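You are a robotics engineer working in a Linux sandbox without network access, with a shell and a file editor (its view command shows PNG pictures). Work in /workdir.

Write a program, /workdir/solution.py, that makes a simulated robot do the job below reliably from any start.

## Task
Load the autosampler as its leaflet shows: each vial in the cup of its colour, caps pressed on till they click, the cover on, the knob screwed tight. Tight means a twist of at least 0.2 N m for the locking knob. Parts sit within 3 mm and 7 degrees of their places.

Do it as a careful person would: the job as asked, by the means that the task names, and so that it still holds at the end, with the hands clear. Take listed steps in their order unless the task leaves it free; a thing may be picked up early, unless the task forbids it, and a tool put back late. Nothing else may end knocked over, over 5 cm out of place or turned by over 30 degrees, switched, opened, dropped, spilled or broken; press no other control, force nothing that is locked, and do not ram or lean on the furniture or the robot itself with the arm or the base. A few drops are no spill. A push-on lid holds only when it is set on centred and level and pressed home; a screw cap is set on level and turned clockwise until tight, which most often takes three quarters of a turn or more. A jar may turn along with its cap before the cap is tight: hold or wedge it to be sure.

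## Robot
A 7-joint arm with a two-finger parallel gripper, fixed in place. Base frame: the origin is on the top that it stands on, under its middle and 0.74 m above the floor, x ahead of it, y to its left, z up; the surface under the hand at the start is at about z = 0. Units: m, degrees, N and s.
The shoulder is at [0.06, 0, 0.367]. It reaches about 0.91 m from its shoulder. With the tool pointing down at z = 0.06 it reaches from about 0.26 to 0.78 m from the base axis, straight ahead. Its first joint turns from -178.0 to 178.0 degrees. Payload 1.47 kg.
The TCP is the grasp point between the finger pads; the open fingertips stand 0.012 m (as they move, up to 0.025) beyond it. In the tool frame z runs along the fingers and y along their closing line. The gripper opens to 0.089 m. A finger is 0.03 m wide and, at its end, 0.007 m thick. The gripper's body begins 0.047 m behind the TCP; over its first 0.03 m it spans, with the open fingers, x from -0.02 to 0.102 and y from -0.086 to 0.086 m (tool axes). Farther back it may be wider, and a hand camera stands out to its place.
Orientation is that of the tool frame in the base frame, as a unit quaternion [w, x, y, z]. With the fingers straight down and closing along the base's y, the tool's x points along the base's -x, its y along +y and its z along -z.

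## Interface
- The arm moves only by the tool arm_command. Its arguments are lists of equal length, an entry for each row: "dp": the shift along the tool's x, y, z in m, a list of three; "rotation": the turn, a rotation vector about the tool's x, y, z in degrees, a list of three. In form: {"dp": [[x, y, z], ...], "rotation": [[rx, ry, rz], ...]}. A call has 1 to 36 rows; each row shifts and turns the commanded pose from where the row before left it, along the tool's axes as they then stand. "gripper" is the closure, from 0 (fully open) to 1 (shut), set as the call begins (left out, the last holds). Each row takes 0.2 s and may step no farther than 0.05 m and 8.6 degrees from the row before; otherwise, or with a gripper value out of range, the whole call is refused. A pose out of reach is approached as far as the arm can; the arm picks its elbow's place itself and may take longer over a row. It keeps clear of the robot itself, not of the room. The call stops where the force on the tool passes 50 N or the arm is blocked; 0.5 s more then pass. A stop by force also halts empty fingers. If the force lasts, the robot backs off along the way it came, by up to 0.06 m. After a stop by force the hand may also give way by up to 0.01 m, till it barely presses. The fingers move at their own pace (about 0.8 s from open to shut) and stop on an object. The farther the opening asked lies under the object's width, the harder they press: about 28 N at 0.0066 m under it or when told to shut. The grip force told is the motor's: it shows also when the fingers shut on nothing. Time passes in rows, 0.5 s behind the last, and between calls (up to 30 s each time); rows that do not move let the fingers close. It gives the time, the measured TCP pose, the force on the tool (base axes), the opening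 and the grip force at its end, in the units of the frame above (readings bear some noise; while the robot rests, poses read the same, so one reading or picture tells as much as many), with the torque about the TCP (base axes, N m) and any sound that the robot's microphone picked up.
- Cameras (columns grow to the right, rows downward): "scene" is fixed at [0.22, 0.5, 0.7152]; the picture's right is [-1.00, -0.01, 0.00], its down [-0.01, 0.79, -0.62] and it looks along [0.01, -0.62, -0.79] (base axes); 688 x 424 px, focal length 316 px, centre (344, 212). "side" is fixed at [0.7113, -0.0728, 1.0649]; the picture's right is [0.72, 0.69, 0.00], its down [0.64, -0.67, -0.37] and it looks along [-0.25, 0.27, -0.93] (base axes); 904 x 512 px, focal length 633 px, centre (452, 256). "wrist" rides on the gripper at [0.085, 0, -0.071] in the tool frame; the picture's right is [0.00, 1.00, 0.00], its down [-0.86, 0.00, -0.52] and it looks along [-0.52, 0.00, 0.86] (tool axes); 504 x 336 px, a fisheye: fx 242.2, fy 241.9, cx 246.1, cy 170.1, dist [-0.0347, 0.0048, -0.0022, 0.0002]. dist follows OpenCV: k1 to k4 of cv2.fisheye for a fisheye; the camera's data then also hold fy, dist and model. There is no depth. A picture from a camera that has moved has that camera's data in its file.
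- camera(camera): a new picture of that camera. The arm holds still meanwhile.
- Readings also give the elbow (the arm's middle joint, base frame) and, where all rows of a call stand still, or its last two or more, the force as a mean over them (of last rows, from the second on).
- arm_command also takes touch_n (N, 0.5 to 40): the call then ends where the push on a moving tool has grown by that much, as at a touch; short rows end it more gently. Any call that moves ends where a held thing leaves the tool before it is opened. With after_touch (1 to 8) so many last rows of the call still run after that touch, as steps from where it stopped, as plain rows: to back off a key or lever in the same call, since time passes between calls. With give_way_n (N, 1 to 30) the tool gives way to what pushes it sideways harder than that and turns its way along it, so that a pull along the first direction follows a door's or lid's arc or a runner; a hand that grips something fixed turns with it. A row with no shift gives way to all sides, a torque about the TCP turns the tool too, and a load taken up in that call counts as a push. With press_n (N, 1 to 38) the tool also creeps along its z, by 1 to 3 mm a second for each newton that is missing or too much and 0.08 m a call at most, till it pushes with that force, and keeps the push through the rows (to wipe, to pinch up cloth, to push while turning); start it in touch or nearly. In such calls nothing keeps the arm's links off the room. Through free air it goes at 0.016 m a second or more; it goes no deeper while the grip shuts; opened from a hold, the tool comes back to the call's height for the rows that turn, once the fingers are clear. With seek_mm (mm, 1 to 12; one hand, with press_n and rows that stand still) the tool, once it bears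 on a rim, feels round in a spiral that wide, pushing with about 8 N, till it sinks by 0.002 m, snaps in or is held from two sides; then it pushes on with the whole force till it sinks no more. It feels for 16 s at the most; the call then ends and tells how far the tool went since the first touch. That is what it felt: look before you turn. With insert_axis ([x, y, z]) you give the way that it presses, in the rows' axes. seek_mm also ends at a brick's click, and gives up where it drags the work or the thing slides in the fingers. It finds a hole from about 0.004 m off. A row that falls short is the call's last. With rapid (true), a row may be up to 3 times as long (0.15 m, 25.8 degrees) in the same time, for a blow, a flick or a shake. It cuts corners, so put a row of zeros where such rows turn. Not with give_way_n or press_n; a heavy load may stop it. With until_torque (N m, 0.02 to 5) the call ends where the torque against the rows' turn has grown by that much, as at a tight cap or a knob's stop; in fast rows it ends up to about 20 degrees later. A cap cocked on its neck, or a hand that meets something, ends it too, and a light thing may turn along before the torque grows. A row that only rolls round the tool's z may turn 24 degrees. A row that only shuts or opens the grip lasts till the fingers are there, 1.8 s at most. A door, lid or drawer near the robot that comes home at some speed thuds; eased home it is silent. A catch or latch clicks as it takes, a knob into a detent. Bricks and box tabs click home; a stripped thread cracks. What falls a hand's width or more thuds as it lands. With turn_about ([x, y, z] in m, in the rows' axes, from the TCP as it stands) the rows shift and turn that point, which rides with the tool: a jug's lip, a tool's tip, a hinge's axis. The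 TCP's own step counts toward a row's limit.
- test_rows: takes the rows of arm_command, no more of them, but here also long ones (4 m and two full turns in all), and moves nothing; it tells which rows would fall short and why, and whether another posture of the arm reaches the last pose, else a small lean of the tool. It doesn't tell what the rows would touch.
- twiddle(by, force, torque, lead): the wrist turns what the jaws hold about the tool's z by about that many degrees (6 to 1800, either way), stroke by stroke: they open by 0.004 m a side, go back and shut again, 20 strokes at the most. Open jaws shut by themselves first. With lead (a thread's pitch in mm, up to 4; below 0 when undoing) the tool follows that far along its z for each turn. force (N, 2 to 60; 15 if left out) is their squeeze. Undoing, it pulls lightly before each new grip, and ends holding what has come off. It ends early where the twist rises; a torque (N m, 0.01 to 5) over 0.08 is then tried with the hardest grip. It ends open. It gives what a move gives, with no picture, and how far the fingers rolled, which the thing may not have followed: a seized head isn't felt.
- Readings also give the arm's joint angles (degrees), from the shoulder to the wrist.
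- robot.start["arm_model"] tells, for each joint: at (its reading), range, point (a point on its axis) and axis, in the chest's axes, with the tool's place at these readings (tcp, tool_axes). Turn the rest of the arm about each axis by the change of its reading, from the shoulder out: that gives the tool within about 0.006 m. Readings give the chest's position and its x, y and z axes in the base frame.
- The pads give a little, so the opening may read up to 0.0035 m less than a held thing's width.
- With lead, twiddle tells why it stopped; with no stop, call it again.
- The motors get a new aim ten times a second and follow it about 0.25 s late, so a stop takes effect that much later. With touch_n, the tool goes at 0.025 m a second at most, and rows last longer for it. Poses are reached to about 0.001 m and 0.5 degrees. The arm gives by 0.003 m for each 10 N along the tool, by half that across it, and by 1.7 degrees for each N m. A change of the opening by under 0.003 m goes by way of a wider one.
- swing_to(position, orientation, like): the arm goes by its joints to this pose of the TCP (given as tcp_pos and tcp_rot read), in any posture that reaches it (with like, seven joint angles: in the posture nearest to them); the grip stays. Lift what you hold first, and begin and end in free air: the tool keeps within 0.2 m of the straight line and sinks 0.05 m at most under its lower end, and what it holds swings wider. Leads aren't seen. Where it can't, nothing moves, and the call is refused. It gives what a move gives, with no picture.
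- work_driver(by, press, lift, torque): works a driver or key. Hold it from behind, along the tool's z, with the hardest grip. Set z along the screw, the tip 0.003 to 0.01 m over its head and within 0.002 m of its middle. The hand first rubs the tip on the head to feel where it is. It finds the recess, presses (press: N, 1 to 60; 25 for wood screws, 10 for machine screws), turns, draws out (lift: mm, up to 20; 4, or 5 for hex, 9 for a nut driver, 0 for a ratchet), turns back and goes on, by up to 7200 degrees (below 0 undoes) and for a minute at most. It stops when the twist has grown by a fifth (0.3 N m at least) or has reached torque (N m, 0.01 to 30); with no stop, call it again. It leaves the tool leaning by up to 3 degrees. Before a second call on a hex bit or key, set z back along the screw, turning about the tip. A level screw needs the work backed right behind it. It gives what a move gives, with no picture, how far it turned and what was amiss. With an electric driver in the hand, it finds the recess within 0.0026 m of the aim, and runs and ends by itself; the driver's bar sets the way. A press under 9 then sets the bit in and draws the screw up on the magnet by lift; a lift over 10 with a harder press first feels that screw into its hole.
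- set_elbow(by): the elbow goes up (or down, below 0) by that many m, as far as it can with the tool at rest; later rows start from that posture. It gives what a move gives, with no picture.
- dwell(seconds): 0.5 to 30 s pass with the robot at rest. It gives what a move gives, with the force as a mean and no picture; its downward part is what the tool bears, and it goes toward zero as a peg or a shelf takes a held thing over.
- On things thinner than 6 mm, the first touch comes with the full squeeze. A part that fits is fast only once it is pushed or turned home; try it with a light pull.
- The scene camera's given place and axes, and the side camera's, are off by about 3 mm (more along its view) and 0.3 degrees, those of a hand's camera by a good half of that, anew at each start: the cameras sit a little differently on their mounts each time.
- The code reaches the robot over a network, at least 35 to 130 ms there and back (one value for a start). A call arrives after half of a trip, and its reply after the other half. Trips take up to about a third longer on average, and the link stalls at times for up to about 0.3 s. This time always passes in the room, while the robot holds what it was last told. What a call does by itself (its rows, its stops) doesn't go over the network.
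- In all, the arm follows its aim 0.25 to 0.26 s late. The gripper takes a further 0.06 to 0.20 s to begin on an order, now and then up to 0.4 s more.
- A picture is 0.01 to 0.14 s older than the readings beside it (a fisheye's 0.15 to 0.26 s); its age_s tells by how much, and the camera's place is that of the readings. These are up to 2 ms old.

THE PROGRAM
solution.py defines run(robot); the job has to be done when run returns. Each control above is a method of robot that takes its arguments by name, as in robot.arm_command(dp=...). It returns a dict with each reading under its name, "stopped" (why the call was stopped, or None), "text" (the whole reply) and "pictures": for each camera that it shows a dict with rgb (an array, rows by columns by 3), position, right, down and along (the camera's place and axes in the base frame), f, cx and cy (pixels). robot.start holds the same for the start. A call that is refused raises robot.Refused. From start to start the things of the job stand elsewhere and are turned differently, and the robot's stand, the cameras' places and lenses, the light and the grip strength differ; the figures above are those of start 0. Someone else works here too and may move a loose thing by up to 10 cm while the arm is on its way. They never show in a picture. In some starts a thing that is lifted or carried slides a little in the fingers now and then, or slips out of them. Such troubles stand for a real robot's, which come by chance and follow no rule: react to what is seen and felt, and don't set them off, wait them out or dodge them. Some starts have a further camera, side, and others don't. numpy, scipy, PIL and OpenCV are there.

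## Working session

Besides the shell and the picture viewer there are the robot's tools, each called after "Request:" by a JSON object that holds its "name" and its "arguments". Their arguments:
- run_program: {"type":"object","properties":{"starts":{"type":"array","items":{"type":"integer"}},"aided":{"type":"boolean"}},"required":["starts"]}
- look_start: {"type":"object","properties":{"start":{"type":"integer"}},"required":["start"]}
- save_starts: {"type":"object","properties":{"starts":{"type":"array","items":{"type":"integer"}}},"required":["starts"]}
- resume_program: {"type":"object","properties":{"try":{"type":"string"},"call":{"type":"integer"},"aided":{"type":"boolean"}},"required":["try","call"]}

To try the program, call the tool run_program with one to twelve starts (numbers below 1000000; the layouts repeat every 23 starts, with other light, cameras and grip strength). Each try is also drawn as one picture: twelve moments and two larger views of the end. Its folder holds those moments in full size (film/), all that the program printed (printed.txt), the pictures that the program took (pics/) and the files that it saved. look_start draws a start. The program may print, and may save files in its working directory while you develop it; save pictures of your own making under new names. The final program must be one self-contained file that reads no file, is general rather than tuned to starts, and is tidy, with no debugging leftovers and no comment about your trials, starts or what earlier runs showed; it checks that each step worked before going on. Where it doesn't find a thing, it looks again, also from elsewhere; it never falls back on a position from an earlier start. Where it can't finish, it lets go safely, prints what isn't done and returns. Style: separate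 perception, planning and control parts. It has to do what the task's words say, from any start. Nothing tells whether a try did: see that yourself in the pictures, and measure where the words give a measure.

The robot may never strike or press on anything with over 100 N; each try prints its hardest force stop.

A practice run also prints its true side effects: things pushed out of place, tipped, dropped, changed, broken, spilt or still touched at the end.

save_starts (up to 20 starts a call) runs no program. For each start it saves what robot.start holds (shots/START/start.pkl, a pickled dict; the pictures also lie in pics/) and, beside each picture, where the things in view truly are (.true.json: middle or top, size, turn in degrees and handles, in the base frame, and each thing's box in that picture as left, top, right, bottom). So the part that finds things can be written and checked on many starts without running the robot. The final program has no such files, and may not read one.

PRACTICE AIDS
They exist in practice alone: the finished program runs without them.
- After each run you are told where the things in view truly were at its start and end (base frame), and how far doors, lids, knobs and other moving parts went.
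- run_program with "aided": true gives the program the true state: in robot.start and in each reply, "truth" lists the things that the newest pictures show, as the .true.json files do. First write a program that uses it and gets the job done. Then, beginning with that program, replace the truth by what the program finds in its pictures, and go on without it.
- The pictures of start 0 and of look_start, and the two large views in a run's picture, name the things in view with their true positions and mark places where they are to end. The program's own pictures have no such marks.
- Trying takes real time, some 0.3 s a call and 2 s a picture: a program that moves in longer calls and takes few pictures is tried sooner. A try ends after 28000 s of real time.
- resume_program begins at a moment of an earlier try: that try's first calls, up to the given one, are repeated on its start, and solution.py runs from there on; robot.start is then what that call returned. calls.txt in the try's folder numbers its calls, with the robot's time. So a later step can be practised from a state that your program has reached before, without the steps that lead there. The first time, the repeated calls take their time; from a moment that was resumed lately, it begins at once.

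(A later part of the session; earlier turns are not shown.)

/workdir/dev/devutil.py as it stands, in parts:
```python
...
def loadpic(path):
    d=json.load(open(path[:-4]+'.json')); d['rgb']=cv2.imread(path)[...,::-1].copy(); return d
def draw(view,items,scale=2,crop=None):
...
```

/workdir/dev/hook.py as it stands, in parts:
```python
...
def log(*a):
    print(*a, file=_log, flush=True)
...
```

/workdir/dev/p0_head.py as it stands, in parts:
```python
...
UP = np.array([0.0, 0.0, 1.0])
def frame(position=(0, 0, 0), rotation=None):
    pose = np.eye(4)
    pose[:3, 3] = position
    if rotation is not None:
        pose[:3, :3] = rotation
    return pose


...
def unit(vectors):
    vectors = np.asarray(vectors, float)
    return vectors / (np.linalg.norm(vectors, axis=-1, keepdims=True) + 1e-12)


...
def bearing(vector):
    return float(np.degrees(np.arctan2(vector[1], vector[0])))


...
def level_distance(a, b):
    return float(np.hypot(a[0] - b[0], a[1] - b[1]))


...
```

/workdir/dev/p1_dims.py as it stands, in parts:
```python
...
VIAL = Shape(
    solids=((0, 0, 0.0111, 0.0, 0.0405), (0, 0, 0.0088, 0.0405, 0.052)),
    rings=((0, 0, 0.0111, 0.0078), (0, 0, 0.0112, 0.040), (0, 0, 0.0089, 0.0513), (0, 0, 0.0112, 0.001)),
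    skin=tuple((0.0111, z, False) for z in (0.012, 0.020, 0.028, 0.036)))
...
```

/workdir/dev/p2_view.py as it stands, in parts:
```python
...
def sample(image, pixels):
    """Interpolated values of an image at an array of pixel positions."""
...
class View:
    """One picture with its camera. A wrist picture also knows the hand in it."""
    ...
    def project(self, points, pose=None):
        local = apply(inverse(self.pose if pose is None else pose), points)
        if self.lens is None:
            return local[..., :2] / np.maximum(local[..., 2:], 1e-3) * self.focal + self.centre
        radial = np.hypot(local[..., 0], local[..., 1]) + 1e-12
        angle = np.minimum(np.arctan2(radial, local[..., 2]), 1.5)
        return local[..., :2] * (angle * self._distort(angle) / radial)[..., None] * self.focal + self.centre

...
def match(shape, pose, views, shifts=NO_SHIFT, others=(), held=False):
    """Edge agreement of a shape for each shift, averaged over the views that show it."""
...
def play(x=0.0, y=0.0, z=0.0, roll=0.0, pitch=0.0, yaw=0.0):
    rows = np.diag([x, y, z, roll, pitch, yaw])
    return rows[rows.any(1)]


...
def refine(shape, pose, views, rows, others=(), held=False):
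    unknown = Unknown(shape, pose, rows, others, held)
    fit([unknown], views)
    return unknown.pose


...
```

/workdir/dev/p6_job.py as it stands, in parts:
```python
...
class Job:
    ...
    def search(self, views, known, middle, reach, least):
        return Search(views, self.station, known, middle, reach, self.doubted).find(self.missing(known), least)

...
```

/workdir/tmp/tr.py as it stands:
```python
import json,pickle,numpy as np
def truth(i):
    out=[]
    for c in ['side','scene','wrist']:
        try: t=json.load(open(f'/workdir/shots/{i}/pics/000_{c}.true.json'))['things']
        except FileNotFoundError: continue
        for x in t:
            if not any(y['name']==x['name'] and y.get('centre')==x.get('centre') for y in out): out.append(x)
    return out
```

```bash
cd /workdir && head -30 runs/042_start326/log.txt | grep -v '^  #' | cut -c1-250; awk '/^SLOT white vial/{f=1} f' runs/042_start326/log.txt | head -60 | cut -c1-220; grep -E '^(picked|hover) white' runs/042_start326/log.txt | awk '{print $1, $NF}' | tr '\n' ' ' | cut -c1-1500
```

```text
station 0.79
SLOT white vial at cup 1
  #58 185.9 arm_c n1 {'gripper': 0.558} -> [ 463.5 -331.2  202.8] r48 t10.2 F [ 0.  0. -0.]  g39.4/0 q3=8 
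  #59 190.2 arm_c n18  -> [551.4 -26.1 120.5] r3 t0.2 F [-0.1 -0.  -0.2]  g39.4/0 q3=11 
  #60 picture 25 rerr [ 0.3 -0.8 -0.2] pose-aim [-1.  -0.   0.2]
hover white vial was [553.6 -27.3   0. ] d [ 6.3 -1.8  0. ] rot [0. 0. 0.] score 0.51
  #61 191.2 arm_c n1 {'gripper': 0.558} -> [550.9 -26.4 120.7] r3 t0.2 F [ 0.2 -0.5 -0.1]  g39.4/0 q3=11 
  #62 192.8 arm_c n5  -> [559.5 -29.3 119.6] r3 t-0.3 F [ 0.2 -0.5  0. ]  g39.4/0 q3=11 
  #63 picture 26 rerr [ 0.7 -0.6 -0.1] pose-aim [ 0.2  0.1 -0.1]
hover white vial was [559.9 -29.1   0. ] d [0.7 0.2 0. ] rot [0. 0. 0.] score 0.50
  #64 194.9 arm_c n7  -> [561.  -28.5  96.2] r3 t-0.3 F [-0.   0.1 -0.1]  g39.4/0 q3=10 
  #65 198.1 arm_c n13 {'touch_n': 4.0} -> [561.9 -28.7  50.1] r3 t0.0 F [ 0.2 -0.   0.2]  g39.4/0 q3=8 
  #66 199.3 arm_c n3 {'touch_n': 4.0} -> [561.  -29.3  50.1] r3 t0.0 F [ 0.1  0.2 -0.4]  g39.4/0 q3=8 
  #67 200.5 arm_c n1 {'gripper': 1.0} -> [561.  -29.2  50.1] r3 t0.0 F [-0.1  0.4  0. ]  g22.1/27 q3=8 
  #68 picture 27 rerr [ 0.3 -0.6 -0.3] pose-aim [-0.1 -0.2 -0.2]
picked white vial was [560.5 -28.9   0. ] d [ 0.  -0.3 -0. ] rot [   0.    0. -180.] score 0.20
  #69 205.2 arm_c n19  -> [559.3 -25.1  74.9] r3 t0.0 F [-0.2  0.3 -0.5]  g22.1/27 q3=9 
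  #70 208.8 arm_c n17 {'touch_n': 2.0} -> [560.6 -25.7  49.8] r3 t0.0 F [-0.4  0.7  0. ]  g22.1/26 q3=8 {'stopped in row 15': "the force on the tool changed by as much as was asked; the commanded pose now lies on the row
  #71 210.0 arm_c n1 {'gripper': 0.637} -> [561.3 -25.   49.8] r3 t0.0 F [ 0.  -0.4  0.1]  g32.7/0 q3=8 
  #72 212.4 arm_c n9  -> [559.3 -25.9  94.4] r3 t0.0 F [-0.1  0.2 -0.2]  g32.7/0 q3=9 
  #73 213.4 arm_c n1 {'gripper': 0.558} -> [559.2 -25.9  94.3] r3 t0.0 F [ 0.  -0.1 -0.1]  g39.2/0 q3=9 
  #74 215.5 arm_c n7  -> [560.1 -24.9 120.6] r3 t0.5 F [-0. -0.  0.]  g39.2/0 q3=10 
  #75 picture 28 rerr [ 0.5 -0.4 -0.1] pose-aim [0.1 0.6 0.4]
hover white vial was [560.5 -25.7   0. ] d [-0.1 -1.1  0. ] rot [0. 0. 0.] score 0.48
  #76 217.6 arm_c n7  -> [561.1 -26.5  94.1] r3 t0.1 F [-0.   0.2  0. ]  g39.2/0 q3=9 
  #77 220.8 arm_c n13 {'touch_n': 4.0} -> [561.  -26.2  51.5] r3 t0.1 F [-0. -0. -0.]  g39.2/0 q3=7 
  #78 222.1 arm_c n3 {'touch_n': 4.0} -> [560.2 -26.8  50.6] r3 t0.1 F [-0.3 -0.2  0.3]  g39.2/0 q3=7 
  #79 223.3 arm_c n1 {'gripper': 1.0} -> [560.  -27.   50.6] r3 t-0.1 F [0.1 0.  0.1]  g22.0/27 q3=7 
  #80 picture 29 rerr [ 0.7 -0.4 -0.2] pose-aim [-0.2 -0.3  0.2]
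picked white vial was [560.4 -26.8   0. ] d [ 0.  -0.3 -0. ] rot [-0.  0.  0.] score 0.22
  #81 228.1 arm_c n19  -> [558.9 -26.3  75.5] r3 t-0.1 F [-0.   0.2 -0.5]  g22.0/26 q3=8 
  #82 231.6 arm_c n17 {'touch_n': 2.0} -> [559.  -25.   50.6] r3 t-0.1 F [-0.5  0.   1.1]  g22.0/27 q3=7 {'stopped in row 15': "the force on the tool changed by as much as was asked; the commanded pose now lies on the ro
  #83 232.8 arm_c n1 {'gripper': 0.637} -> [559.  -25.   50.5] r3 t-0.1 F [-0.  -0.  -0.1]  g32.6/0 q3=7 
  #84 235.2 arm_c n9  -> [559.7 -23.4  95.8] r3 t-0.1 F [ 0.4 -0.2 -0.5]  g32.6/0 q3=8 
  #85 236.3 arm_c n1 {'gripper': 0.558} -> [559.6 -23.4  95.7] r3 t-0.1 F [0.2 0.2 0.3]  g39.5/0 q3=8 
  #86 238.3 arm_c n7  -> [559.7 -26.  119.6] r3 t-0.1 F [-0.1 -0.1 -0.1]  g39.5/0 q3=9 
  #87 picture 30 rerr [ 0.4 -0.5 -0.3] pose-aim [-0.  -0.5 -0.3]
hover white vial was [559.2 -25.1  -0. ] d [ 0.2 -1.5  0. ] rot [0. 0. 0.] score 0.48
  #88 240.4 arm_c n7  -> [559.8 -26.5  95.1] r3 t-0.1 F [-0.2  0.1  0.2]  g39.5/0 q3=8 
  #89 243.6 arm_c n13 {'touch_n': 4.0} -> [559.1 -25.3  49.1] r3 t0.1 F [-0.2 -0.2 -0.2]  g39.5/0 q3=7 
  #90 244.8 arm_c n3 {'touch_n': 4.0} -> [559.9 -26.2  50.2] r3 t0.1 F [-0.1  0.   0.3]  g39.5/0 q3=7 
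  #91 246.0 arm_c n1 {'gripper': 1.0} -> [559.8 -26.2  50.2] r3 t0.1 F [ 0.1 -0.   0. ]  g22.3/27 q3=7 
  #92 picture 31 rerr [ 0.5 -0.5 -0.2] pose-aim [0.3 0.2 0.2]
picked white vial was [559.4 -26.6  -0. ] d [-0.   0.5  0. ] rot [ 0. -0.  0.] score 0.17
  #93 250.8 arm_c n19  -> [560.  -25.7  75.3] r3 t0.2 F [ 0.   0.1 -0.4]  g22.3/27 q3=7 
  #94 254.4 arm_c n17 {'touch_n': 2.0} -> [561.1 -26.4  50.4] r3 t0.2 F [-0.5  1.3  0.6]  g22.3/27 q3=6 {'stopped in row 15': "the force on the tool changed by as much as was asked; the commanded pose now lies on the row
  #95 255.4 arm_c n1 {'gripper': 0.637} -> [560.2 -25.4  50.5] r3 t0.2 F [-0. -0.  0.]  g32.8/0 q3=6 
  #96 257.8 arm_c n9  -> [560.  -26.3  96.3] r3 t0.2 F [-0.6  0.1 -0.1]  g32.8/0 q3=8 
  #97 258.8 arm_c n1 {'gripper': 0.558} -> [560.  -26.3  96.2] r3 t0.2 F [-0.3 -0.   0.4]  g39.4/0 q3=8 
  #98 260.9 arm_c n7  -> [561.  -26.3 118.9] r3 t-0.1 F [-0.1  0.2 -0.1]  g39.4/0 q3=8 
  #99 picture 32 rerr [ 0.7 -0.3  0. ] pose-aim [ 0.3  0.2 -0.2]
hover white vial was [560.6 -26.3   0. ] d [-0.4 -1.3  0. ] rot [0. 0. 0.] score 0.50
  #100 263.0 arm_c n7  -> [558.9 -27.4  95.3] r3 t-0.1 F [-0.   0.1 -0.5]  g39.4/0 q3=7 
  #101 266.2 arm_c n13 {'touch_n': 4.0} -> [561.5 -26.6  50.2] r3 t-0.1 F [ 0.2 -0.1 -0.3]  g39.4/0 q3=6 
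  #102 267.4 arm_c n3 {'touch_n': 4.0} -> [561.1 -27.9  50. ] r3 t0.2 F [ 0.1 -0.2  0. ]  g39.4/0 q3=6 
  #103 268.6 arm_c n1 {'gripper': 1.0} -> [561.2 -27.9  50. ] r3 t0.2 F [0.  0.  0.1]  g22.0/27 q3=6 
  #104 picture 33 rerr [ 0.4 -0.8 -0. ] pose-aim [ 0.3 -0.6 -0.1]
picked white vial was [560.3 -27.6   0. ] d [ 0.  -0.6 -0. ] rot [-0. -0.  0.] score 0.22
  #105 273.3 arm_c n19  -> [560.5 -26.2  73.3] r3 t0.3 F [ 0.2  0.  -0.3]  g22.0/27 q3=7 
  #106 276.8 arm_c n16 {'touch_n': 2.0} -> [560.3 -25.8  49.9] r3 t0.2 F [0.5 0.7 0. ]  g22.0/26 q3=6 {'stopped in row 15': "the force on the tool changed by as much as was asked; the commanded pose now lies on the row's
  #107 278.4 arm_c n1 {'gripper': 0.637} -> [560.3 -25.8  49.9] r3 t0.2 F [0.1 0.  0.3]  g32.6/0 q3=6 
hover 0.51 hover 0.50 picked 0.20 hover 0.48 picked 0.22 hover 0.48 picked 0.17 hover 0.50 picked 0.22 hover 0.50 picked 0.22 hover 0.51 picked 0.20 hover 0.50 picked 0.18 hover 0.50 picked 0.19 hover 0.52 picked 0.20 hover 0.48 picked 0.19 hover 0.50 picked 0.21 hover 0.51 picked 0.24 hover 0.52 picked 0.21 hover 0.53 picked 0.21 hover 0.49 picked 0.21 hover 0.50 picked 0.23 hover 0.53 picked 0.22 hover 0.52 picked 0.21 hover 0.51 picked 0.21 hover 0.54 picked 0.21 hover 0.49 picked 0.21 hover 0.52 picked 0.24 hover 0.50 picked 0.19 hover 0.50 picked 0.22 hover 0.52 picked 0.24 hover 0.53 picked 0.23 hover 0.48 picked 0.23 hover 0.52 picked 0.20 hover 0.51 picked 0.22 hover 0.47 picked 0.18 hover 0.51 picked 0.23 hover 0.49 picked 0.20 hover 0.51 picked 0.22 hover 0.48 picked 0.21 hover 0.49 picked 0.25 hover 0.52 picked 0.19 hover 0.52 picked 0.22 hover 0.54 picked 0.22 hover 0.50 picked 0.23 hover 0.51 picked 0.23 hover 0.50 picked 0.24 hover 0.51 picked 0.20 hover 0.49 picked 0.22 hover 0.49 picked 0.23 hover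 0.52 picked 0.23 hover 0.48 picked 0.20 hover 0.49 picked 0.24 hover 0.51 picked 0.24 hover 0.46 picked 0.21 hover 0.50 picked 0.23 hover 0.48 picked 0.25 hover 0.51 picked 0.25 hover 0.51 picked 0.23 hover 0.49 picked 0.21 hover 0.56 picked 0.20 hover 0.54 picked 0.22 hover 0.50 picked 0.20 hover 0.49 picked 0.19 hover 0.52 picked 0.17 hover 0.53 picked 0.20 hover 0.48 picked 0.23 hover 0.49 picked 0.22 hover 0.50 picked 0.23 hover 0.54 picked 0.21 hover 0.51 picked
```

View /workdir/runs/042_start326/film.png

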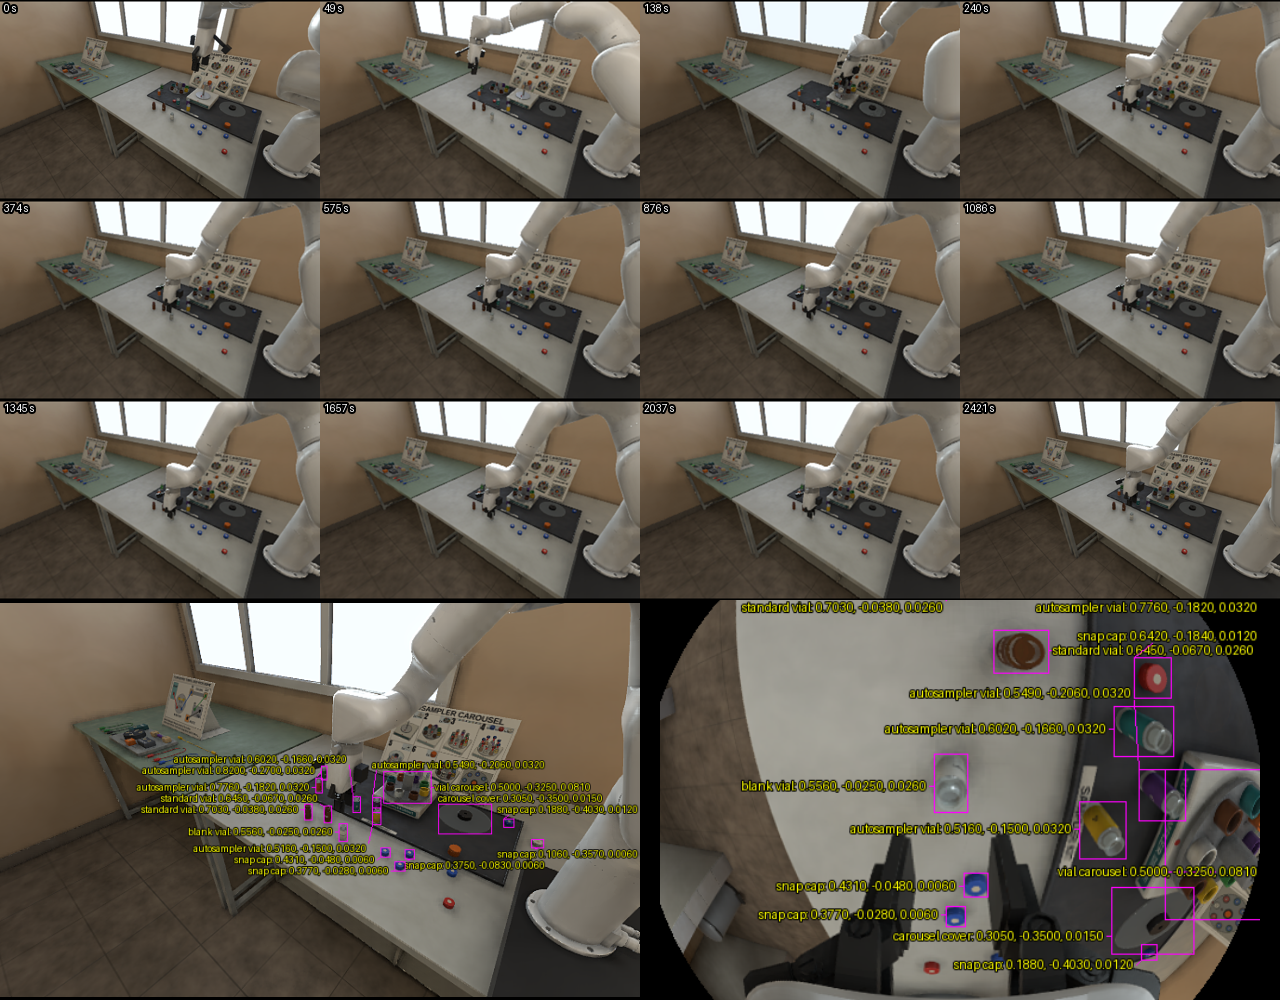

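```bash
cd /workdir && cat > tmp/v1.py <<'EOF'
exec(open('/workdir/dev/devutil.py').read())
d='runs/042_start326'
meta=[json.loads(l) for l in open(d+'/views.jsonl')][:34]
f=[x for x in sorted(glob.glob(d+'/pics/*wrist.png')) if not x.endswith('000_wrist.png')]
V=[View(loadpic(x),m['gap'],np.array(m['mount'])) for x,m in zip(f,meta)]
T=frame([0.5536,-0.0273,0]); W=frame([0.5599,-0.0291,0])
ims=[]
for k in (25,26,27):
    v=V[k-1]
    print(k,match(VIAL,T,[v]),match(VIAL,W,[v]), match(VIAL,refine(VIAL,T,[v],play(.002,.002)),[v]), refine(VIAL,T,[v],play(.002,.002))[:3,3])
    c=(np.array([0.556,-0.027,0.03]),220)
    ims.append(np.vstack([draw(v,[],5,c),draw(v,[(VIAL,T)],5,c),draw(v,[(VIAL,W)],5,c)]))
cv2.imwrite('tmp/m1.png',cv2.resize(np.hstack(ims),None,fx=0.8,fy=0.8,interpolation=cv2.INTER_AREA))
EOF
OMP_NUM_THREADS=1 python3 tmp/v1.py; grep -E '^survey' runs/042_start326/log.txt; for d in runs/042_* runs/033_*; do echo $d $(grep -E '^(hover|picked) white vial' $d/log.txt | head -4 | sed -E 's/ was \[[^]]*\]//; s/rot \[[^]]*\]//; s/white vial//' | tr -s ' ' | tr '\n' ' '); done
```

```text
25 [0.3318] [0.5028] [0.3951] [ 0.5543 -0.0273  0.    ]
26 [0.3537] [0.4852] [0.4245] [ 0.5545 -0.0271  0.    ]
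27 [0.2896] [0.1665] [0.6641] [ 0.5536 -0.0291  0.    ]
survey [('green vial', 0.56), ('yellow vial', 0.53), ('white vial', 0.36)] []
runs/042_start315 hover d [-0.3 -0.1 0. ] score 0.75 picked d [ 0.4 -0.7 0. ] score 0.64
runs/042_start316 hover d [ 1.9 -0.9 0. ] score 0.81 picked d [-0.3 0.7 0. ] score 0.77 hover d [ 1.1 -0.6 0. ] score 0.56 picked d [-0.3 0.4 -0. ] score 0.61
runs/042_start317 hover d [-0.6 -0.3 0. ] score 0.80 picked d [-0.2 0.3 -0. ] score 0.62
runs/042_start318 hover d [-0.3 -1.2 0. ] score 0.59 picked d [-0.3 0.3 0. ] score 0.63
runs/042_start319 hover d [-0.6 -0.2 0. ] score 0.79 picked d [-0.4 -0.5 -0. ] score 0.67
runs/042_start320 hover d [-0.8 -0.9 0. ] score 0.81 picked d [-0.1 0.1 -0. ] score 0.78
runs/042_start321 hover d [-1. 0.3 0. ] score 0.80 picked d [-0.2 -0.1 -0. ] score 0.75
runs/042_start322 hover d [-0.2 -0.2 0. ] score 0.47 picked d [-0. 0. -0.] score 0.62
runs/042_start323 hover d [-0.4 -0.5 0. ] score 0.79 picked d [0.2 0.5 0. ] score 0.71 hover d [ 0. -0.9 0. ] score 0.50 picked d [-0.1 -0.2 -0. ] score 0.58
runs/042_start324 hover d [-0.3 -0.6 0. ] score 0.73 picked d [-0.1 0.7 -0. ] score 0.74
runs/042_start325 hover d [-0.1 -1.1 0. ] score 0.78 picked d [-0.4 0.3 -0. ] score 0.79 hover d [ 0.2 -0.4 0. ] score 0.78 picked d [ 0.2 -0. -0. ] score 0.61
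runs/042_start326 hover d [ 6.3 -1.8 0. ] score 0.51 hover d [0.7 0.2 0. ] score 0.50 picked d [ 0. -0.3 -0. ] score 0.20 hover d [-0.1 -1.1 0. ] score 0.48
runs/033_start303 hover d [-0.4 -1.1 0. ] score 0.61 picked d [ 0. -0.4 -0. ] score 0.58
runs/033_start304 hover d [ 0.6 -0.8 0. ] score 0.71 picked d [ 0.3 -0.6 -0. ] score 0.72
runs/033_start305 hover d [ 0.5 -0.2 0. ] score 0.60 picked d [-0.1 0.2 -0. ] score 0.60
runs/033_start306 hover d [-0.7 -0.2 0. ] score 0.70 picked d [ 0.1 0.4 -0. ] score 0.63
runs/033_start307 hover d [-0.2 -0.4 0. ] score 0.86 picked d [-0.1 0.2 -0. ] score 0.83 hover d [ 0.5 -0.5 0. ] score 0.72 picked d [ 0.2 -0.2 -0. ] score 0.70
runs/033_start308 hover d [ 0.2 -0.4 0. ] score 0.70 picked d [ 0. -0. -0.] score 0.71
runs/033_start309 hover d [-0.3 -0.5 0. ] score 0.75 picked d [ 0.5 -0.1 -0. ] score 0.79
runs/033_start310 hover d [-0.4 -0.4 0. ] score 0.75 picked d [-0. 0. -0.] score 0.72
runs/033_start311 hover d [-0.4 0.3 0. ] score 0.75 picked d [-0.3 -0.6 -0. ] score 0.74
runs/033_start312 hover d [ 0.5 -0.8 0. ] score 0.54 picked d [ 0.1 -0.1 -0. ] score 0.65
runs/033_start313 hover d [ 0.1 -0.4 0. ] score 0.79 picked d [ 0.1 -0. -0. ] score 0.77
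runs/033_start314 hover d [0.3 0.1 0. ] score 0.77 picked d [-0.8 -0.1 -0. ] score 0.64
```

View /workdir/tmp/m1.png

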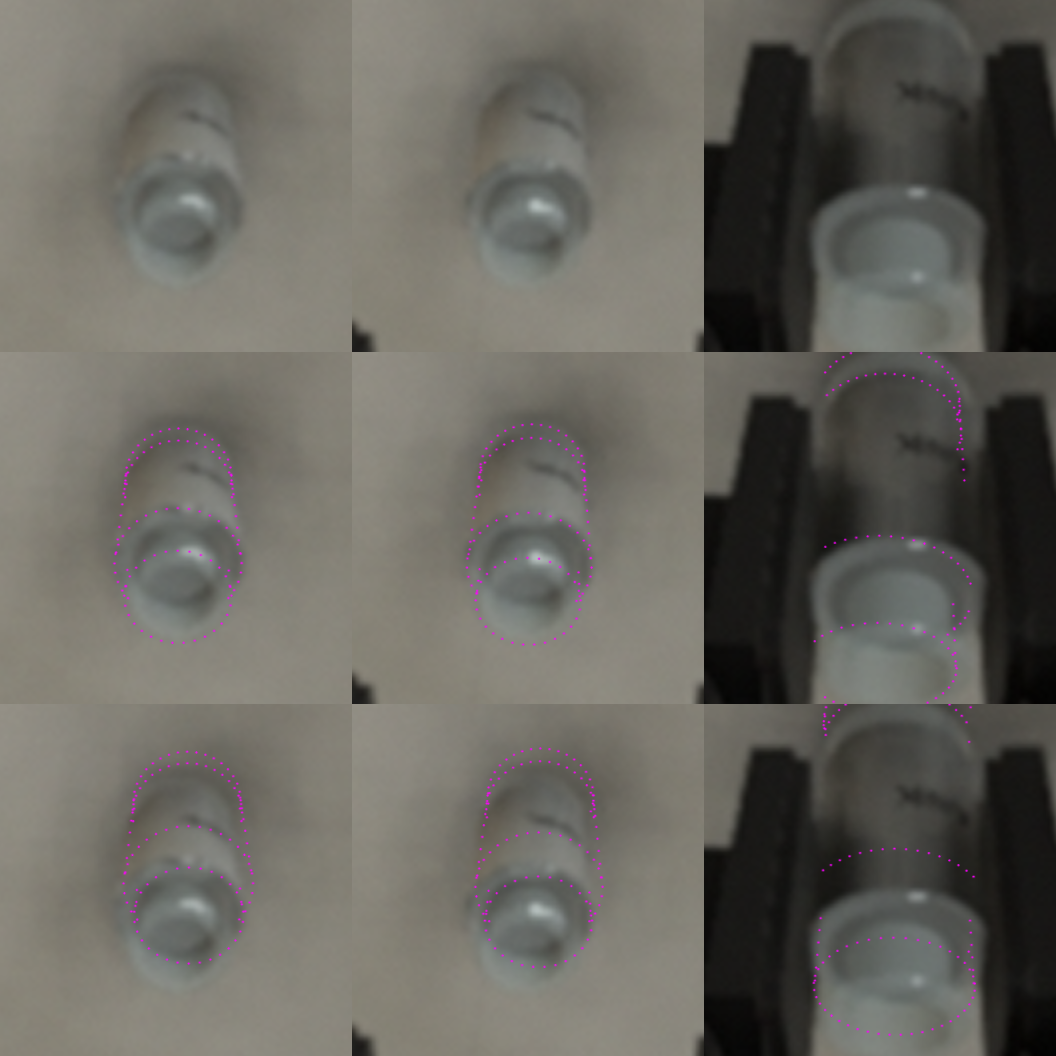

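```bash
cd /workdir && for d in runs/042_* runs/033_* runs/03[01]_* runs/025_*; do echo $d $(grep -E '^survey' $d/log.txt | cut -c8-200) '|' $(grep -E '^hover white' $d/log.txt | head -4 | awk '{print $3, $NF}' | tr '\n' ' '); done 2>/dev/null; ls runs | cut -c1-3 | uniq -c | tr '\n' ' '; cat tmp/d1.py | head -40
```

```text
runs/042_start315 [('teal vial', 0.58)] [] | vial 0.75 cap 0.84
runs/042_start316 [('green vial', 0.57), ('brown vial', 0.57), ('blue cap', 0.56), ('white cap', 0.55), ('orange vial', 0.54), ('white vial', 0.52), ('teal vial', 0.5), ('purple vial', 0.45), ('brown vial', 0.32 | vial 0.81 vial 0.56 cap 0.70 cap 0.83
runs/042_start317 [('brown vial', 0.58), ('yellow vial', 0.57), ('purple vial', 0.53), ('orange vial', 0.51)] [] | vial 0.80 cap 0.90
runs/042_start318 [('green vial', 0.59), ('brown vial', 0.56), ('brown vial', 0.52), ('yellow vial', 0.51), ('white vial', 0.39)] [] | vial 0.59 cap 0.91
runs/042_start319 [('brown vial', 0.59), ('green vial', 0.58)] [] | vial 0.79 cap 0.91
runs/042_start320 [('white cap', 0.52), ('brown vial', 0.51)] [] | vial 0.81 cap 0.67 cap 0.78
runs/042_start321 [('purple vial', 0.59)] [] | vial 0.80 cap 0.83 cap 0.79
runs/042_start322 [('green vial', 0.59), ('purple vial', 0.55), ('brown vial', 0.54), ('teal vial', 0.53), ('white vial', 0.5)] [] | vial 0.47 cap 0.78
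runs/042_start323 [('purple vial', 0.58), ('white vial', 0.58), ('teal vial', 0.57), ('green vial', 0.55)] [] | vial 0.79 vial 0.50 cap 0.65 cap 0.93
runs/042_start324 [('teal vial', 0.58), ('purple vial', 0.57), ('brown vial', 0.52)] [] | vial 0.73 cap 0.93
runs/042_start325 [('orange vial', 0.6), ('yellow vial', 0.58), ('white vial', 0.55)] [] | vial 0.78 vial 0.78 cap 0.81
runs/042_start326 [('green vial', 0.56), ('yellow vial', 0.53), ('white vial', 0.36)] [] | vial 0.51 vial 0.50 vial 0.48 vial 0.48
runs/033_start303 [('green vial', 0.58), ('yellow vial', 0.58), ('white vial', 0.39)] [] | vial 0.61 cap 0.80
runs/033_start304 [('white vial', 0.56), ('green vial', 0.55), ('brown vial', 0.53), ('brown vial', 0.52), ('teal vial', 0.51)] [] | vial 0.71 cap 0.76
runs/033_start305 [('purple vial', 0.59), ('brown vial', 0.35), ('white vial', 0.33)] [] | vial 0.60 cap 0.95 cap 0.83
runs/033_start306 [('yellow vial', 0.6), ('purple vial', 0.58)] [] | vial 0.70 cap 0.91
runs/033_start307 [('orange vial', 0.6), ('brown vial', 0.53)] [] | vial 0.86 vial 0.72 cap 0.71 cap 0.74
runs/033_start308 [('purple vial', 0.6), ('brown vial', 0.6), ('green vial', 0.59), ('brown vial', 0.55)] [] | vial 0.70 cap 0.90
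runs/033_start309 [('brown vial', 0.59), ('white vial', 0.5)] [] | vial 0.75 cap 0.89
runs/033_start310 [('orange vial', 0.58)] [] | vial 0.75 cap 0.87
runs/033_start311 [('purple vial', 0.52)] [] | vial 0.75 cap 0.93
runs/033_start312 [('brown vial', 0.54), ('white vial', 0.33)] [] | vial 0.54 cap 0.88 cap 0.92
runs/033_start313 [('brown vial', 0.59), ('green vial', 0.56), ('purple vial', 0.54), ('orange vial', 0.52), ('brown vial', 0.51)] [] | vial 0.79 cap 0.93
runs/033_start314 [('teal vial', 0.58), ('green vial', 0.57), ('brown vial', 0.55), ('brown vial', 0.55)] [] | vial 0.77 cap 0.88
runs/030_start100 [('brown vial', 0.59), ('orange vial', 0.59), ('purple vial', 0.55), ('white vial', 0.52), ('brown vial', 0.39)] [] | vial 0.97 vial 0.61 cap 0.82 cap 0.76
runs/030_start103 [('orange vial', 0.6), ('white vial', 0.57)] [] | vial 0.68 cap 0.91 cap 0.71 cap 0.66
runs/030_start105 [('brown vial', 0.53), ('white vial', 0.38)] [] | vial 0.65 cap 0.91 cap 0.92 cap 0.59
runs/030_start107 [('green vial', 0.59), ('brown vial', 0.59)] [] | vial 0.76 cap 0.83 cap 0.93 cap 0.87
runs/030_start200 [] [] | vial 0.67 cap 0.83 cap 0.75 cap 0.83
runs/030_start47 [('white vial', 0.57)] [] | vial 0.87 vial 0.61 cap 0.82 cap 0.92
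runs/031_start1 [('white vial', 0.57)] [] | vial 0.83 vial 0.65 cap 0.83 cap 0.88
runs/031_start2 [('purple vial', 0.59), ('brown vial', 0.53)] [] | vial 0.73 cap 0.90
runs/031_start4 [('green vial', 0.59), ('yellow vial', 0.58), ('white vial', 0.39)] [] | vial 0.56 cap 0.78
runs/025_start100 [('green vial', 0.6), ('orange vial', 0.58), ('purple vial', 0.53), ('white vial', 0.53), ('brown vial', 0.49)] [] | vial 0.98 vial 0.62 cap 0.80 cap 0.77
runs/025_start101 [('green vial', 0.59), ('brown vial', 0.56), ('purple vial', 0.56)] [] | vial 0.78 cap 0.90
runs/025_start102 [('brown vial', 0.59), ('teal vial', 0.56), ('brown vial', 0.55)] [] | vial 0.78 cap 0.91 cap 0.90 cap 0.92
runs/025_start103 [('orange vial', 0.6)] [] | vial 0.66 cap 0.94
runs/025_start104 [('teal vial', 0.59), ('purple vial', 0.52)] [] | vial 0.83 cap 0.94
runs/025_start105 [('orange vial', 0.59), ('brown vial', 0.54), ('white vial', 0.4)] [] | vial 0.64 cap 0.87 cap 0.94
runs/025_start106 [('purple vial', 0.59), ('white vial', 0.58), ('brown vial', 0.52), ('orange vial', 0.51), ('green vial', 0.5), ('brown vial', 0.5), ('yellow vial', 0.49)] [] | vial 0.79
runs/025_start107 [('brown vial', 0.6), ('green vial', 0.58)] [] | vial 0.77
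runs/025_start108 [] [] | vial 0.72 cap 0.82
runs/025_start109 [('brown vial', 0.6), ('purple vial', 0.58), ('teal vial', 0.57)] [] | vial 0.86 vial 0.62 cap 0.80
runs/025_start110 [('teal vial', 0.6), ('yellow vial', 0.53), ('brown vial', 0.53), ('purple vial', 0.5)] [] | vial 0.81 cap 0.89 cap 0.91
runs/025_start111 [('brown vial', 0.59), ('green vial', 0.58), ('brown vial', 0.58), ('yellow vial', 0.54), ('white vial', 0.46)] [] | vial 0.62 cap 0.92 cap 0.93
      1 003       1 004       1 005       1 006       1 007       2 008      12 009      11 010       1 011       1 012       1 013       1 014       1 015       1 016       1 017       1 018       1 019       8 020      12 021       1 022      12 024      12 025       6 026       3 027      12 028       3 029       6 030       3 031       3 032      12 033       1 034       1 035       1 036       1 037       1 038       1 039       1 040       1 041      12 042 exec(open('/workdir/dev/devutil.py').read())
import multiprocessing as mp
cv2.setNumThreads(1)
NAME={'vial carousel':'carousel','carousel cover':'cover','snap cap':'cap'}
def one(i):
    V=load_run(f'data/s{i}'); t=time.time()
    st,sc=locate_station(rough_station(start_views(i)),V[:5]); M=inverse(V[0].given)@V[0].pose
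    for v in V: v.pose=v.given@M
    P=Search(V,st,[],apply(st,[0,-0.1,0]),0.7).find(KIT,FAIR_MATCH,GOOD_MATCH); t1=time.time()-t
    st=calibrate(st,P,V); M=inverse(V[0].given)@V[0].pose
    miss=list(KIT); [miss.remove(p.label) for p in P]
    T=truth(i); errs=[]; bad=[]
    for p in P:
        if p.kind=='knob': continue
        c=[x for x in T if NAME.get(x['name'],'vial')==p.kind]
        x=min(c,key=lambda x:level_distance(x['centre'],p.middle),default=None); d=level_distance(x['centre'],p.middle) if x else 1
        if d>0.03 and p.kind=='cap' and p.score>0.55: continue
        if d>0.003 or x['tilt']!=p.lean: bad.append((str(p),round(d,3),round(p.score,2),p.lean))
        else:
            errs.append(d)
            if p.kind=='vial' and (x['name']=='blank vial',x['name']=='standard vial')!=(p.colour=='white',p.colour=='brown'): bad.append(('COL',str(p)))
            if p.kind=='carousel': ye=wrap(bearing(p.pose[:2,0])-x['yaw'])
    e=inverse(true_station(i))@st
    print(i,'t %.0f %.0f'%(t1,time.time()-t),'st %.2f'%sc,np.round(e[:2,3]*1e3,1),round(bearing(e[:2,0]),1),'err %.1f'%(max(errs)*1e3),'cy %.1f'%locals().get('ye',99),'n',len(T),'min %.2f'%min(p.score for p in P),'miss',miss,'bad',bad,flush=True)
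    return i,(st,M,[(p.kind,p.pose,p.score,p.colour) for p in P])
ids=[int(a) for a in sys.argv[1:]] or range(23)
with mp.Pool(2) as pool: R=dict(pool.map(one,ids,1))
if len(R)==23: pickle.dump(R,open('tmp/scene.pkl','wb'))
```

```bash
cd /workdir && for d in runs/042_start3{15,16,17,18,19,20,21,22,23,24,25}; do echo $d $(grep -E '^carousel' $d/log.txt | sed -E 's/.*rot \[ *[-0-9.]+ +[-0-9.]+ +([-0-9.]+) *\] score/\1 s/' | tr '\n' '|') $(grep -E '^borne' $d/log.txt) $(grep -E '^TROUBLE' $d/log.txt); done; awk '/^SLOT white cap/{f=1} f' runs/042_start316/log.txt | head -36 | cut -c1-200
```

```text
runs/042_start315 -0.2 s 0.81|-0.3 s 0.60| borne 0.28
runs/042_start316 -0.2 s 0.80|1.1 s 0.62|-0.4 s 0.58| borne 0.31 TROUBLE the fingers did not close on it
runs/042_start317 -0.3 s 0.81|1.2 s 0.58|0.1 s 0.59| borne 0.38
runs/042_start318 0.7 s 0.78|0.4 s 0.55| borne 0.37
runs/042_start319 0.6 s 0.74|1. s 0.53|0.4 s 0.51| borne 0.33
runs/042_start320 -0.2 s 0.74|1.8 s 0.57|0.1 s 0.56| borne 0.36
runs/042_start321 -0.3 s 0.74|0.3 s 0.53| borne 0.37
runs/042_start322 0. s 0.76|0.4 s 0.56| borne 0.36
runs/042_start323 0.1 s 0.81|1.3 s 0.57|0.1 s 0.56| borne 0.33 TROUBLE it is not where it was
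runs/042_start324 1. s 0.79|1.1 s 0.59|0.2 s 0.60| borne 0.34
runs/042_start325 0.9 s 0.83|-0.8 s 0.61| borne 0.32
SLOT white cap at cup 1
  #196 428.9 arm_c n1 {'gripper': 0.545} -> [582.6 113.7 150.9] r41 t0.0 F [ 0. -0.  0.]  g40.6/0 q3=10 
  #197 435.1 arm_c n28  -> [ 274.2 -169.6   97.2] r61 t-0.3 F [-0.2 -0.3  0. ]  g40.6/0 q3=-14 
  #198 picture 59 rerr [ 0.2  0.9 -0.3] pose-aim [ 0.  -0.3 -0.3]
hover white cap was [ 274.  -169.8    0. ] d [-0.2 -0.8  0. ] rot [0. 0. 0.] score 0.70
  #199 437.2 arm_c n7  -> [ 273.3 -170.5   71.1] r61 t0.1 F [0.2 0.1 0.1]  g40.6/0 q3=-8 
  #200 440.3 arm_c n13 {'touch_n': 4.0} -> [ 274.2 -170.8   27.3] r61 t0.2 F [-0.   0.3  0. ]  g40.6/0 q3=4 
  #201 441.5 arm_c n1 {'gripper': 1.0} -> [ 274.1 -170.8   27.2] r61 t0.2 F [-0.4  0.  -0.2]  g0.0/19 q3=4 
  #202 442.9 arm_c n1 {'gripper': 0.544} -> [ 274.1 -170.8   27.2] r61 t0.2 F [ 0.  -0.  -0.2]  g39.9/0 q3=4 
  #203 445.6 arm_c n11  -> [ 272.9 -170.6   97.8] r61 t0.2 F [0.  0.1 0.3]  g39.9/0 q3=-12 
TROUBLE the fingers did not close on it
SLOT white cap at cup 1
  #204 451.9 arm_c n28  -> [ 269.9 -199.5  172. ] r-55 t-9.6 F [-0.   0.1 -0.1]  g39.9/0 q3=-11 
  #205 picture 60 rerr [0.  0.8 0.2] pose-aim [0.  0.  0.4]
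  #206 456.0 arm_c n17  -> [ 319.6 -207.8  165. ] r0 t-20.1 F [-0.2  0.1  0.1]  g39.9/0 q3=-9 
  #207 picture 61 rerr [ 0.2  0.8 -0.1] pose-aim [ 0.  -0.  -0.1]
  #208 460.1 arm_c n17  -> [ 302.3 -159.7  172. ] r54 t-10.0 F [ 0.1 -0.2  0.3]  g39.9/0 q3=-6 
  #209 picture 62 rerr [ 0.3  0.7 -0. ] pose-aim [ 0.2 -0.1  0. ]
near [('white cap', 0.81, 0.0, array([ 0.1812, -0.1998,  0.006 ]))]
  #210 461.8 arm_c n1 {'gripper': 0.545} -> [ 302.4 -159.8  172. ] r54 t-10.0 F [ 0.5 -0.   0.3]  g39.9/0 q3=-6 
  #211 466.8 arm_c n22  -> [ 181.6 -200.4   97.1] r-1 t-0.2 F [ 0.1 -0.   0.2]  g39.9/0 q3=-15 
  #212 picture 63 rerr [ 0.3  0.9 -0.1] pose-aim [ 0.1  0.  -0.1]
hover white cap was [ 181.2 -199.8    0. ] d [0.2 0.3 0. ] rot [0. 0. 0.] score 0.83
  #213 468.9 arm_c n7  -> [ 181.3 -199.4   72. ] r-1 t0.2 F [ 0.  -0.   0.2]  g39.9/0 q3=-10 
  #214 472.1 arm_c n13 {'touch_n': 4.0} -> [ 180.8 -199.9   26.6] r-1 t0.0 F [ 0.  -0.3 -0.2]  g39.9/0 q3=11 
  #215 473.4 arm_c n1 {'gripper': 1.0} -> [ 181.  -199.6   26.5] r-1 t0.0 F [ 0.2  0.1 -0.2]  g23.1/28 q3=11 
  #216 picture 64 rerr [0.4 0.8 0.4] pose-aim [0.1 0.1 0.2]
picked white cap was [ 181.4 -199.4    0. ] d [-0.3 -0.2  0. ] rot [ -0.   -0.  120.1] score 0.47
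  #217 480.9 arm_c n33  -> [540.3  95.9 143.7] r12 t-0.1 F [-0.   0.2 -0.2]  g23.1/28 q3=1 
  #218 picture 65 rerr [ 0.5  0.8 -0.1] pose-aim [ 0.1  0.2 -0.3]
held white cap was [-0.1 -0.  27. ] d [ 1.3  0.2 -1.5] rot [ 0.  -0.1 -0. ] score 0.51
  before 0.49
  #219 482.4 arm_c n4  -> [540.6  94.6 138.9] r13 t0.2 F [ 0.2  0.1 -0.3]  g23.1/28 q3=1 
  #220 485.7 arm_c n17 {'touch_n': 3.0} -> [541.3  94.8 128. ] r13 t0.2 F [-0.2 -0.1  1.1]  g23.1/28 q3=1 {'stopped in row 14': "the force on the tool changed by as much as was asked; the commanded po
  #221 487.7 arm_c n11 {'touch_n': 8.0} -> [541.6  94.8 127.9] r13 t-0.0 F [-0.7 -0.4  2. ]  g23.1/28 q3=1 {'stopped in row 7': "the force on the tool changed by as much as was asked; the commanded po
  #222 490.2 arm_c n10 {'touch_n': 16.0} -> [541.6  95.3 126.5] r13 t-0.0 F [-4.2 -0.6 14.5]  g23.1/28 q3=1 {'heard': 'snap'}
```

```bash
cd /workdir && cat tmp/tr.py; cat > tmp/v2.py <<'EOF'
# dataset: per run the survey views, and the hover/picked views of every vial with its true place
exec(open('/workdir/dev/devutil.py').read())
import re
out=[]
for d in sorted(glob.glob('runs/042_*')+glob.glob('runs/033_*')+glob.glob('runs/025_*')):
    s=int(d.split('start')[1]); L=open(d+'/log.txt').read().split('\n')
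    meta=[json.loads(l) for l in open(d+'/views.jsonl')]
    f=[x for x in sorted(glob.glob(d+'/pics/*wrist.png')) if not x.endswith('000_wrist.png')]
    T=[x for x in truth(s%23) if 'vial' in x['name'] and 'carousel' not in x['name']]
    pic=0; nsurvey=None; hov=[]; seen=set()
    for l in L:
        m=re.search(r'picture (\d+)',l)
        if m: pic=int(m.group(1))
        if l.startswith('survey'): nsurvey=pic
        m=re.match(r'hover (\w+) vial was \[([^\]]*)\]',l)
        if m:
            p=np.array(m.group(2).split(),float)/1e3
            k=min(range(len(T)),key=lambda k:level_distance(T[k]['centre'],p))
            if level_distance(T[k]['centre'],p)<0.004 and k not in seen:
                seen.add(k); hov.append((m.group(1),pic,p,np.array(T[k]['centre'])-[0,0,0.026]))
    mount=np.array(meta[nsurvey+1]['mount'])
    out.append(dict(d=d,s=s,n=nsurvey,mount=mount,hov=hov,files=f[:max([h[1] for h in hov]+[nsurvey])+1],gaps=[m['gap'] for m in meta]))
    print(d,nsurvey,len(hov),end='; ')
pickle.dump(out,open('tmp/vials.pkl','wb'))
EOF
OMP_NUM_THREADS=1 python3 tmp/v2.py
cat > tmp/v3.py <<'EOF'
exec(open('/workdir/dev/devutil.py').read())
D=pickle.load(open('tmp/vials.pkl','rb'))
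rs=np.arange(0.003,0.0126,0.0004); zs=np.arange(0.0,0.0541,0.001)
acc={}
for R in D:
    for col,pic,p,t in R['hov']:
        v=View(loadpic(R['files'][pic-1]),R['gaps'][pic-1],R['mount'])
        pose=refine(VIAL,frame(t),[v],play(.0007,.0007))
        b=bearing(v.eye-t)
        for side,off in (('near',0),('far',180)):
            a=np.radians(b+off+np.linspace(-75,75,21)); o=np.stack([np.cos(a),np.sin(a),0*a],-1)
            P=pose[:3,3]+rs[:,None,None,None]*o[None,None]+zs[None,:,None,None]*UP
            px=v.project(P); al=unit(v.project(P+1e-4*np.cross(UP,o))-px); n=al[...,::-1]*(1,-1)
            dbl=np.stack([n[...,0]**2-n[...,1]**2,2*n[...,0]*n[...,1]],-1)
            acc.setdefault((col=='white' and 'white' or col=='brown' and 'brown' or 'other',side),[]).append((sample(v.edge_field,px)*dbl).sum(-1).mean(-1))
rows=[]
for side in ('near','far'):
    ims=[]
    for c in ('white','brown','other'):
        m=np.mean(acc[c,side],0).T[::-1]
        im=cv2.applyColorMap(np.clip(m*280,0,255).astype(np.uint8),cv2.COLORMAP_TURBO); im=cv2.resize(im,None,fx=12,fy=9,interpolation=cv2.INTER_NEAREST)
        for z in range(0,55,5): cv2.putText(im,str(z),(0,int((54.9-z)*9)),0,0.35,(255,255,255))
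        for r in (4,6,8,10,12): cv2.putText(im,'|%d'%r,(int(((r-3)/0.4+.5)*12),10),0,0.35,(255,255,255))
        cv2.putText(im,c+' '+side,(30,300),0,0.5,(255,255,255)); ims.append(im)
    rows.append(np.hstack(ims))
cv2.imwrite('tmp/m1.png',np.vstack(rows))
EOF
OMP_NUM_THREADS=1 python3 tmp/v3.py
```

```text
import json,pickle,numpy as np
def truth(i):
    out=[]
    for c in ['side','scene','wrist']:
        try: t=json.load(open(f'/workdir/shots/{i}/pics/000_{c}.true.json'))['things']
        except FileNotFoundError: continue
        for x in t:
            if not any(y['name']==x['name'] and y.get('centre')==x.get('centre') for y in out): out.append(x)
    return out
runs/025_start100 16 8; runs/025_start101 16 8; runs/025_start102 16 8; runs/025_start103 16 8; runs/025_start104 16 8; runs/025_start105 16 8; runs/025_start106 16 7; runs/025_start107 16 7; runs/025_start108 16 8; runs/025_start109 16 8; runs/025_start110 16 8; runs/025_start111 16 8; runs/033_start303 16 8; runs/033_start304 16 8; runs/033_start305 16 8; runs/033_start306 16 8; runs/033_start307 16 8; runs/033_start308 16 8; runs/033_start309 16 8; runs/033_start310 16 8; runs/033_start311 16 8; runs/033_start312 16 8; runs/033_start313 16 8; runs/033_start314 16 8; runs/042_start315 16 8; runs/042_start316 16 8; runs/042_start317 16 8; runs/042_start318 16 8; runs/042_start319 16 8; runs/042_start320 16 8; runs/042_start321 16 8; runs/042_start322 16 8; runs/042_start323 16 8; runs/042_start324 16 8; runs/042_start325 16 8; runs/042_start326 16 1; 
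```

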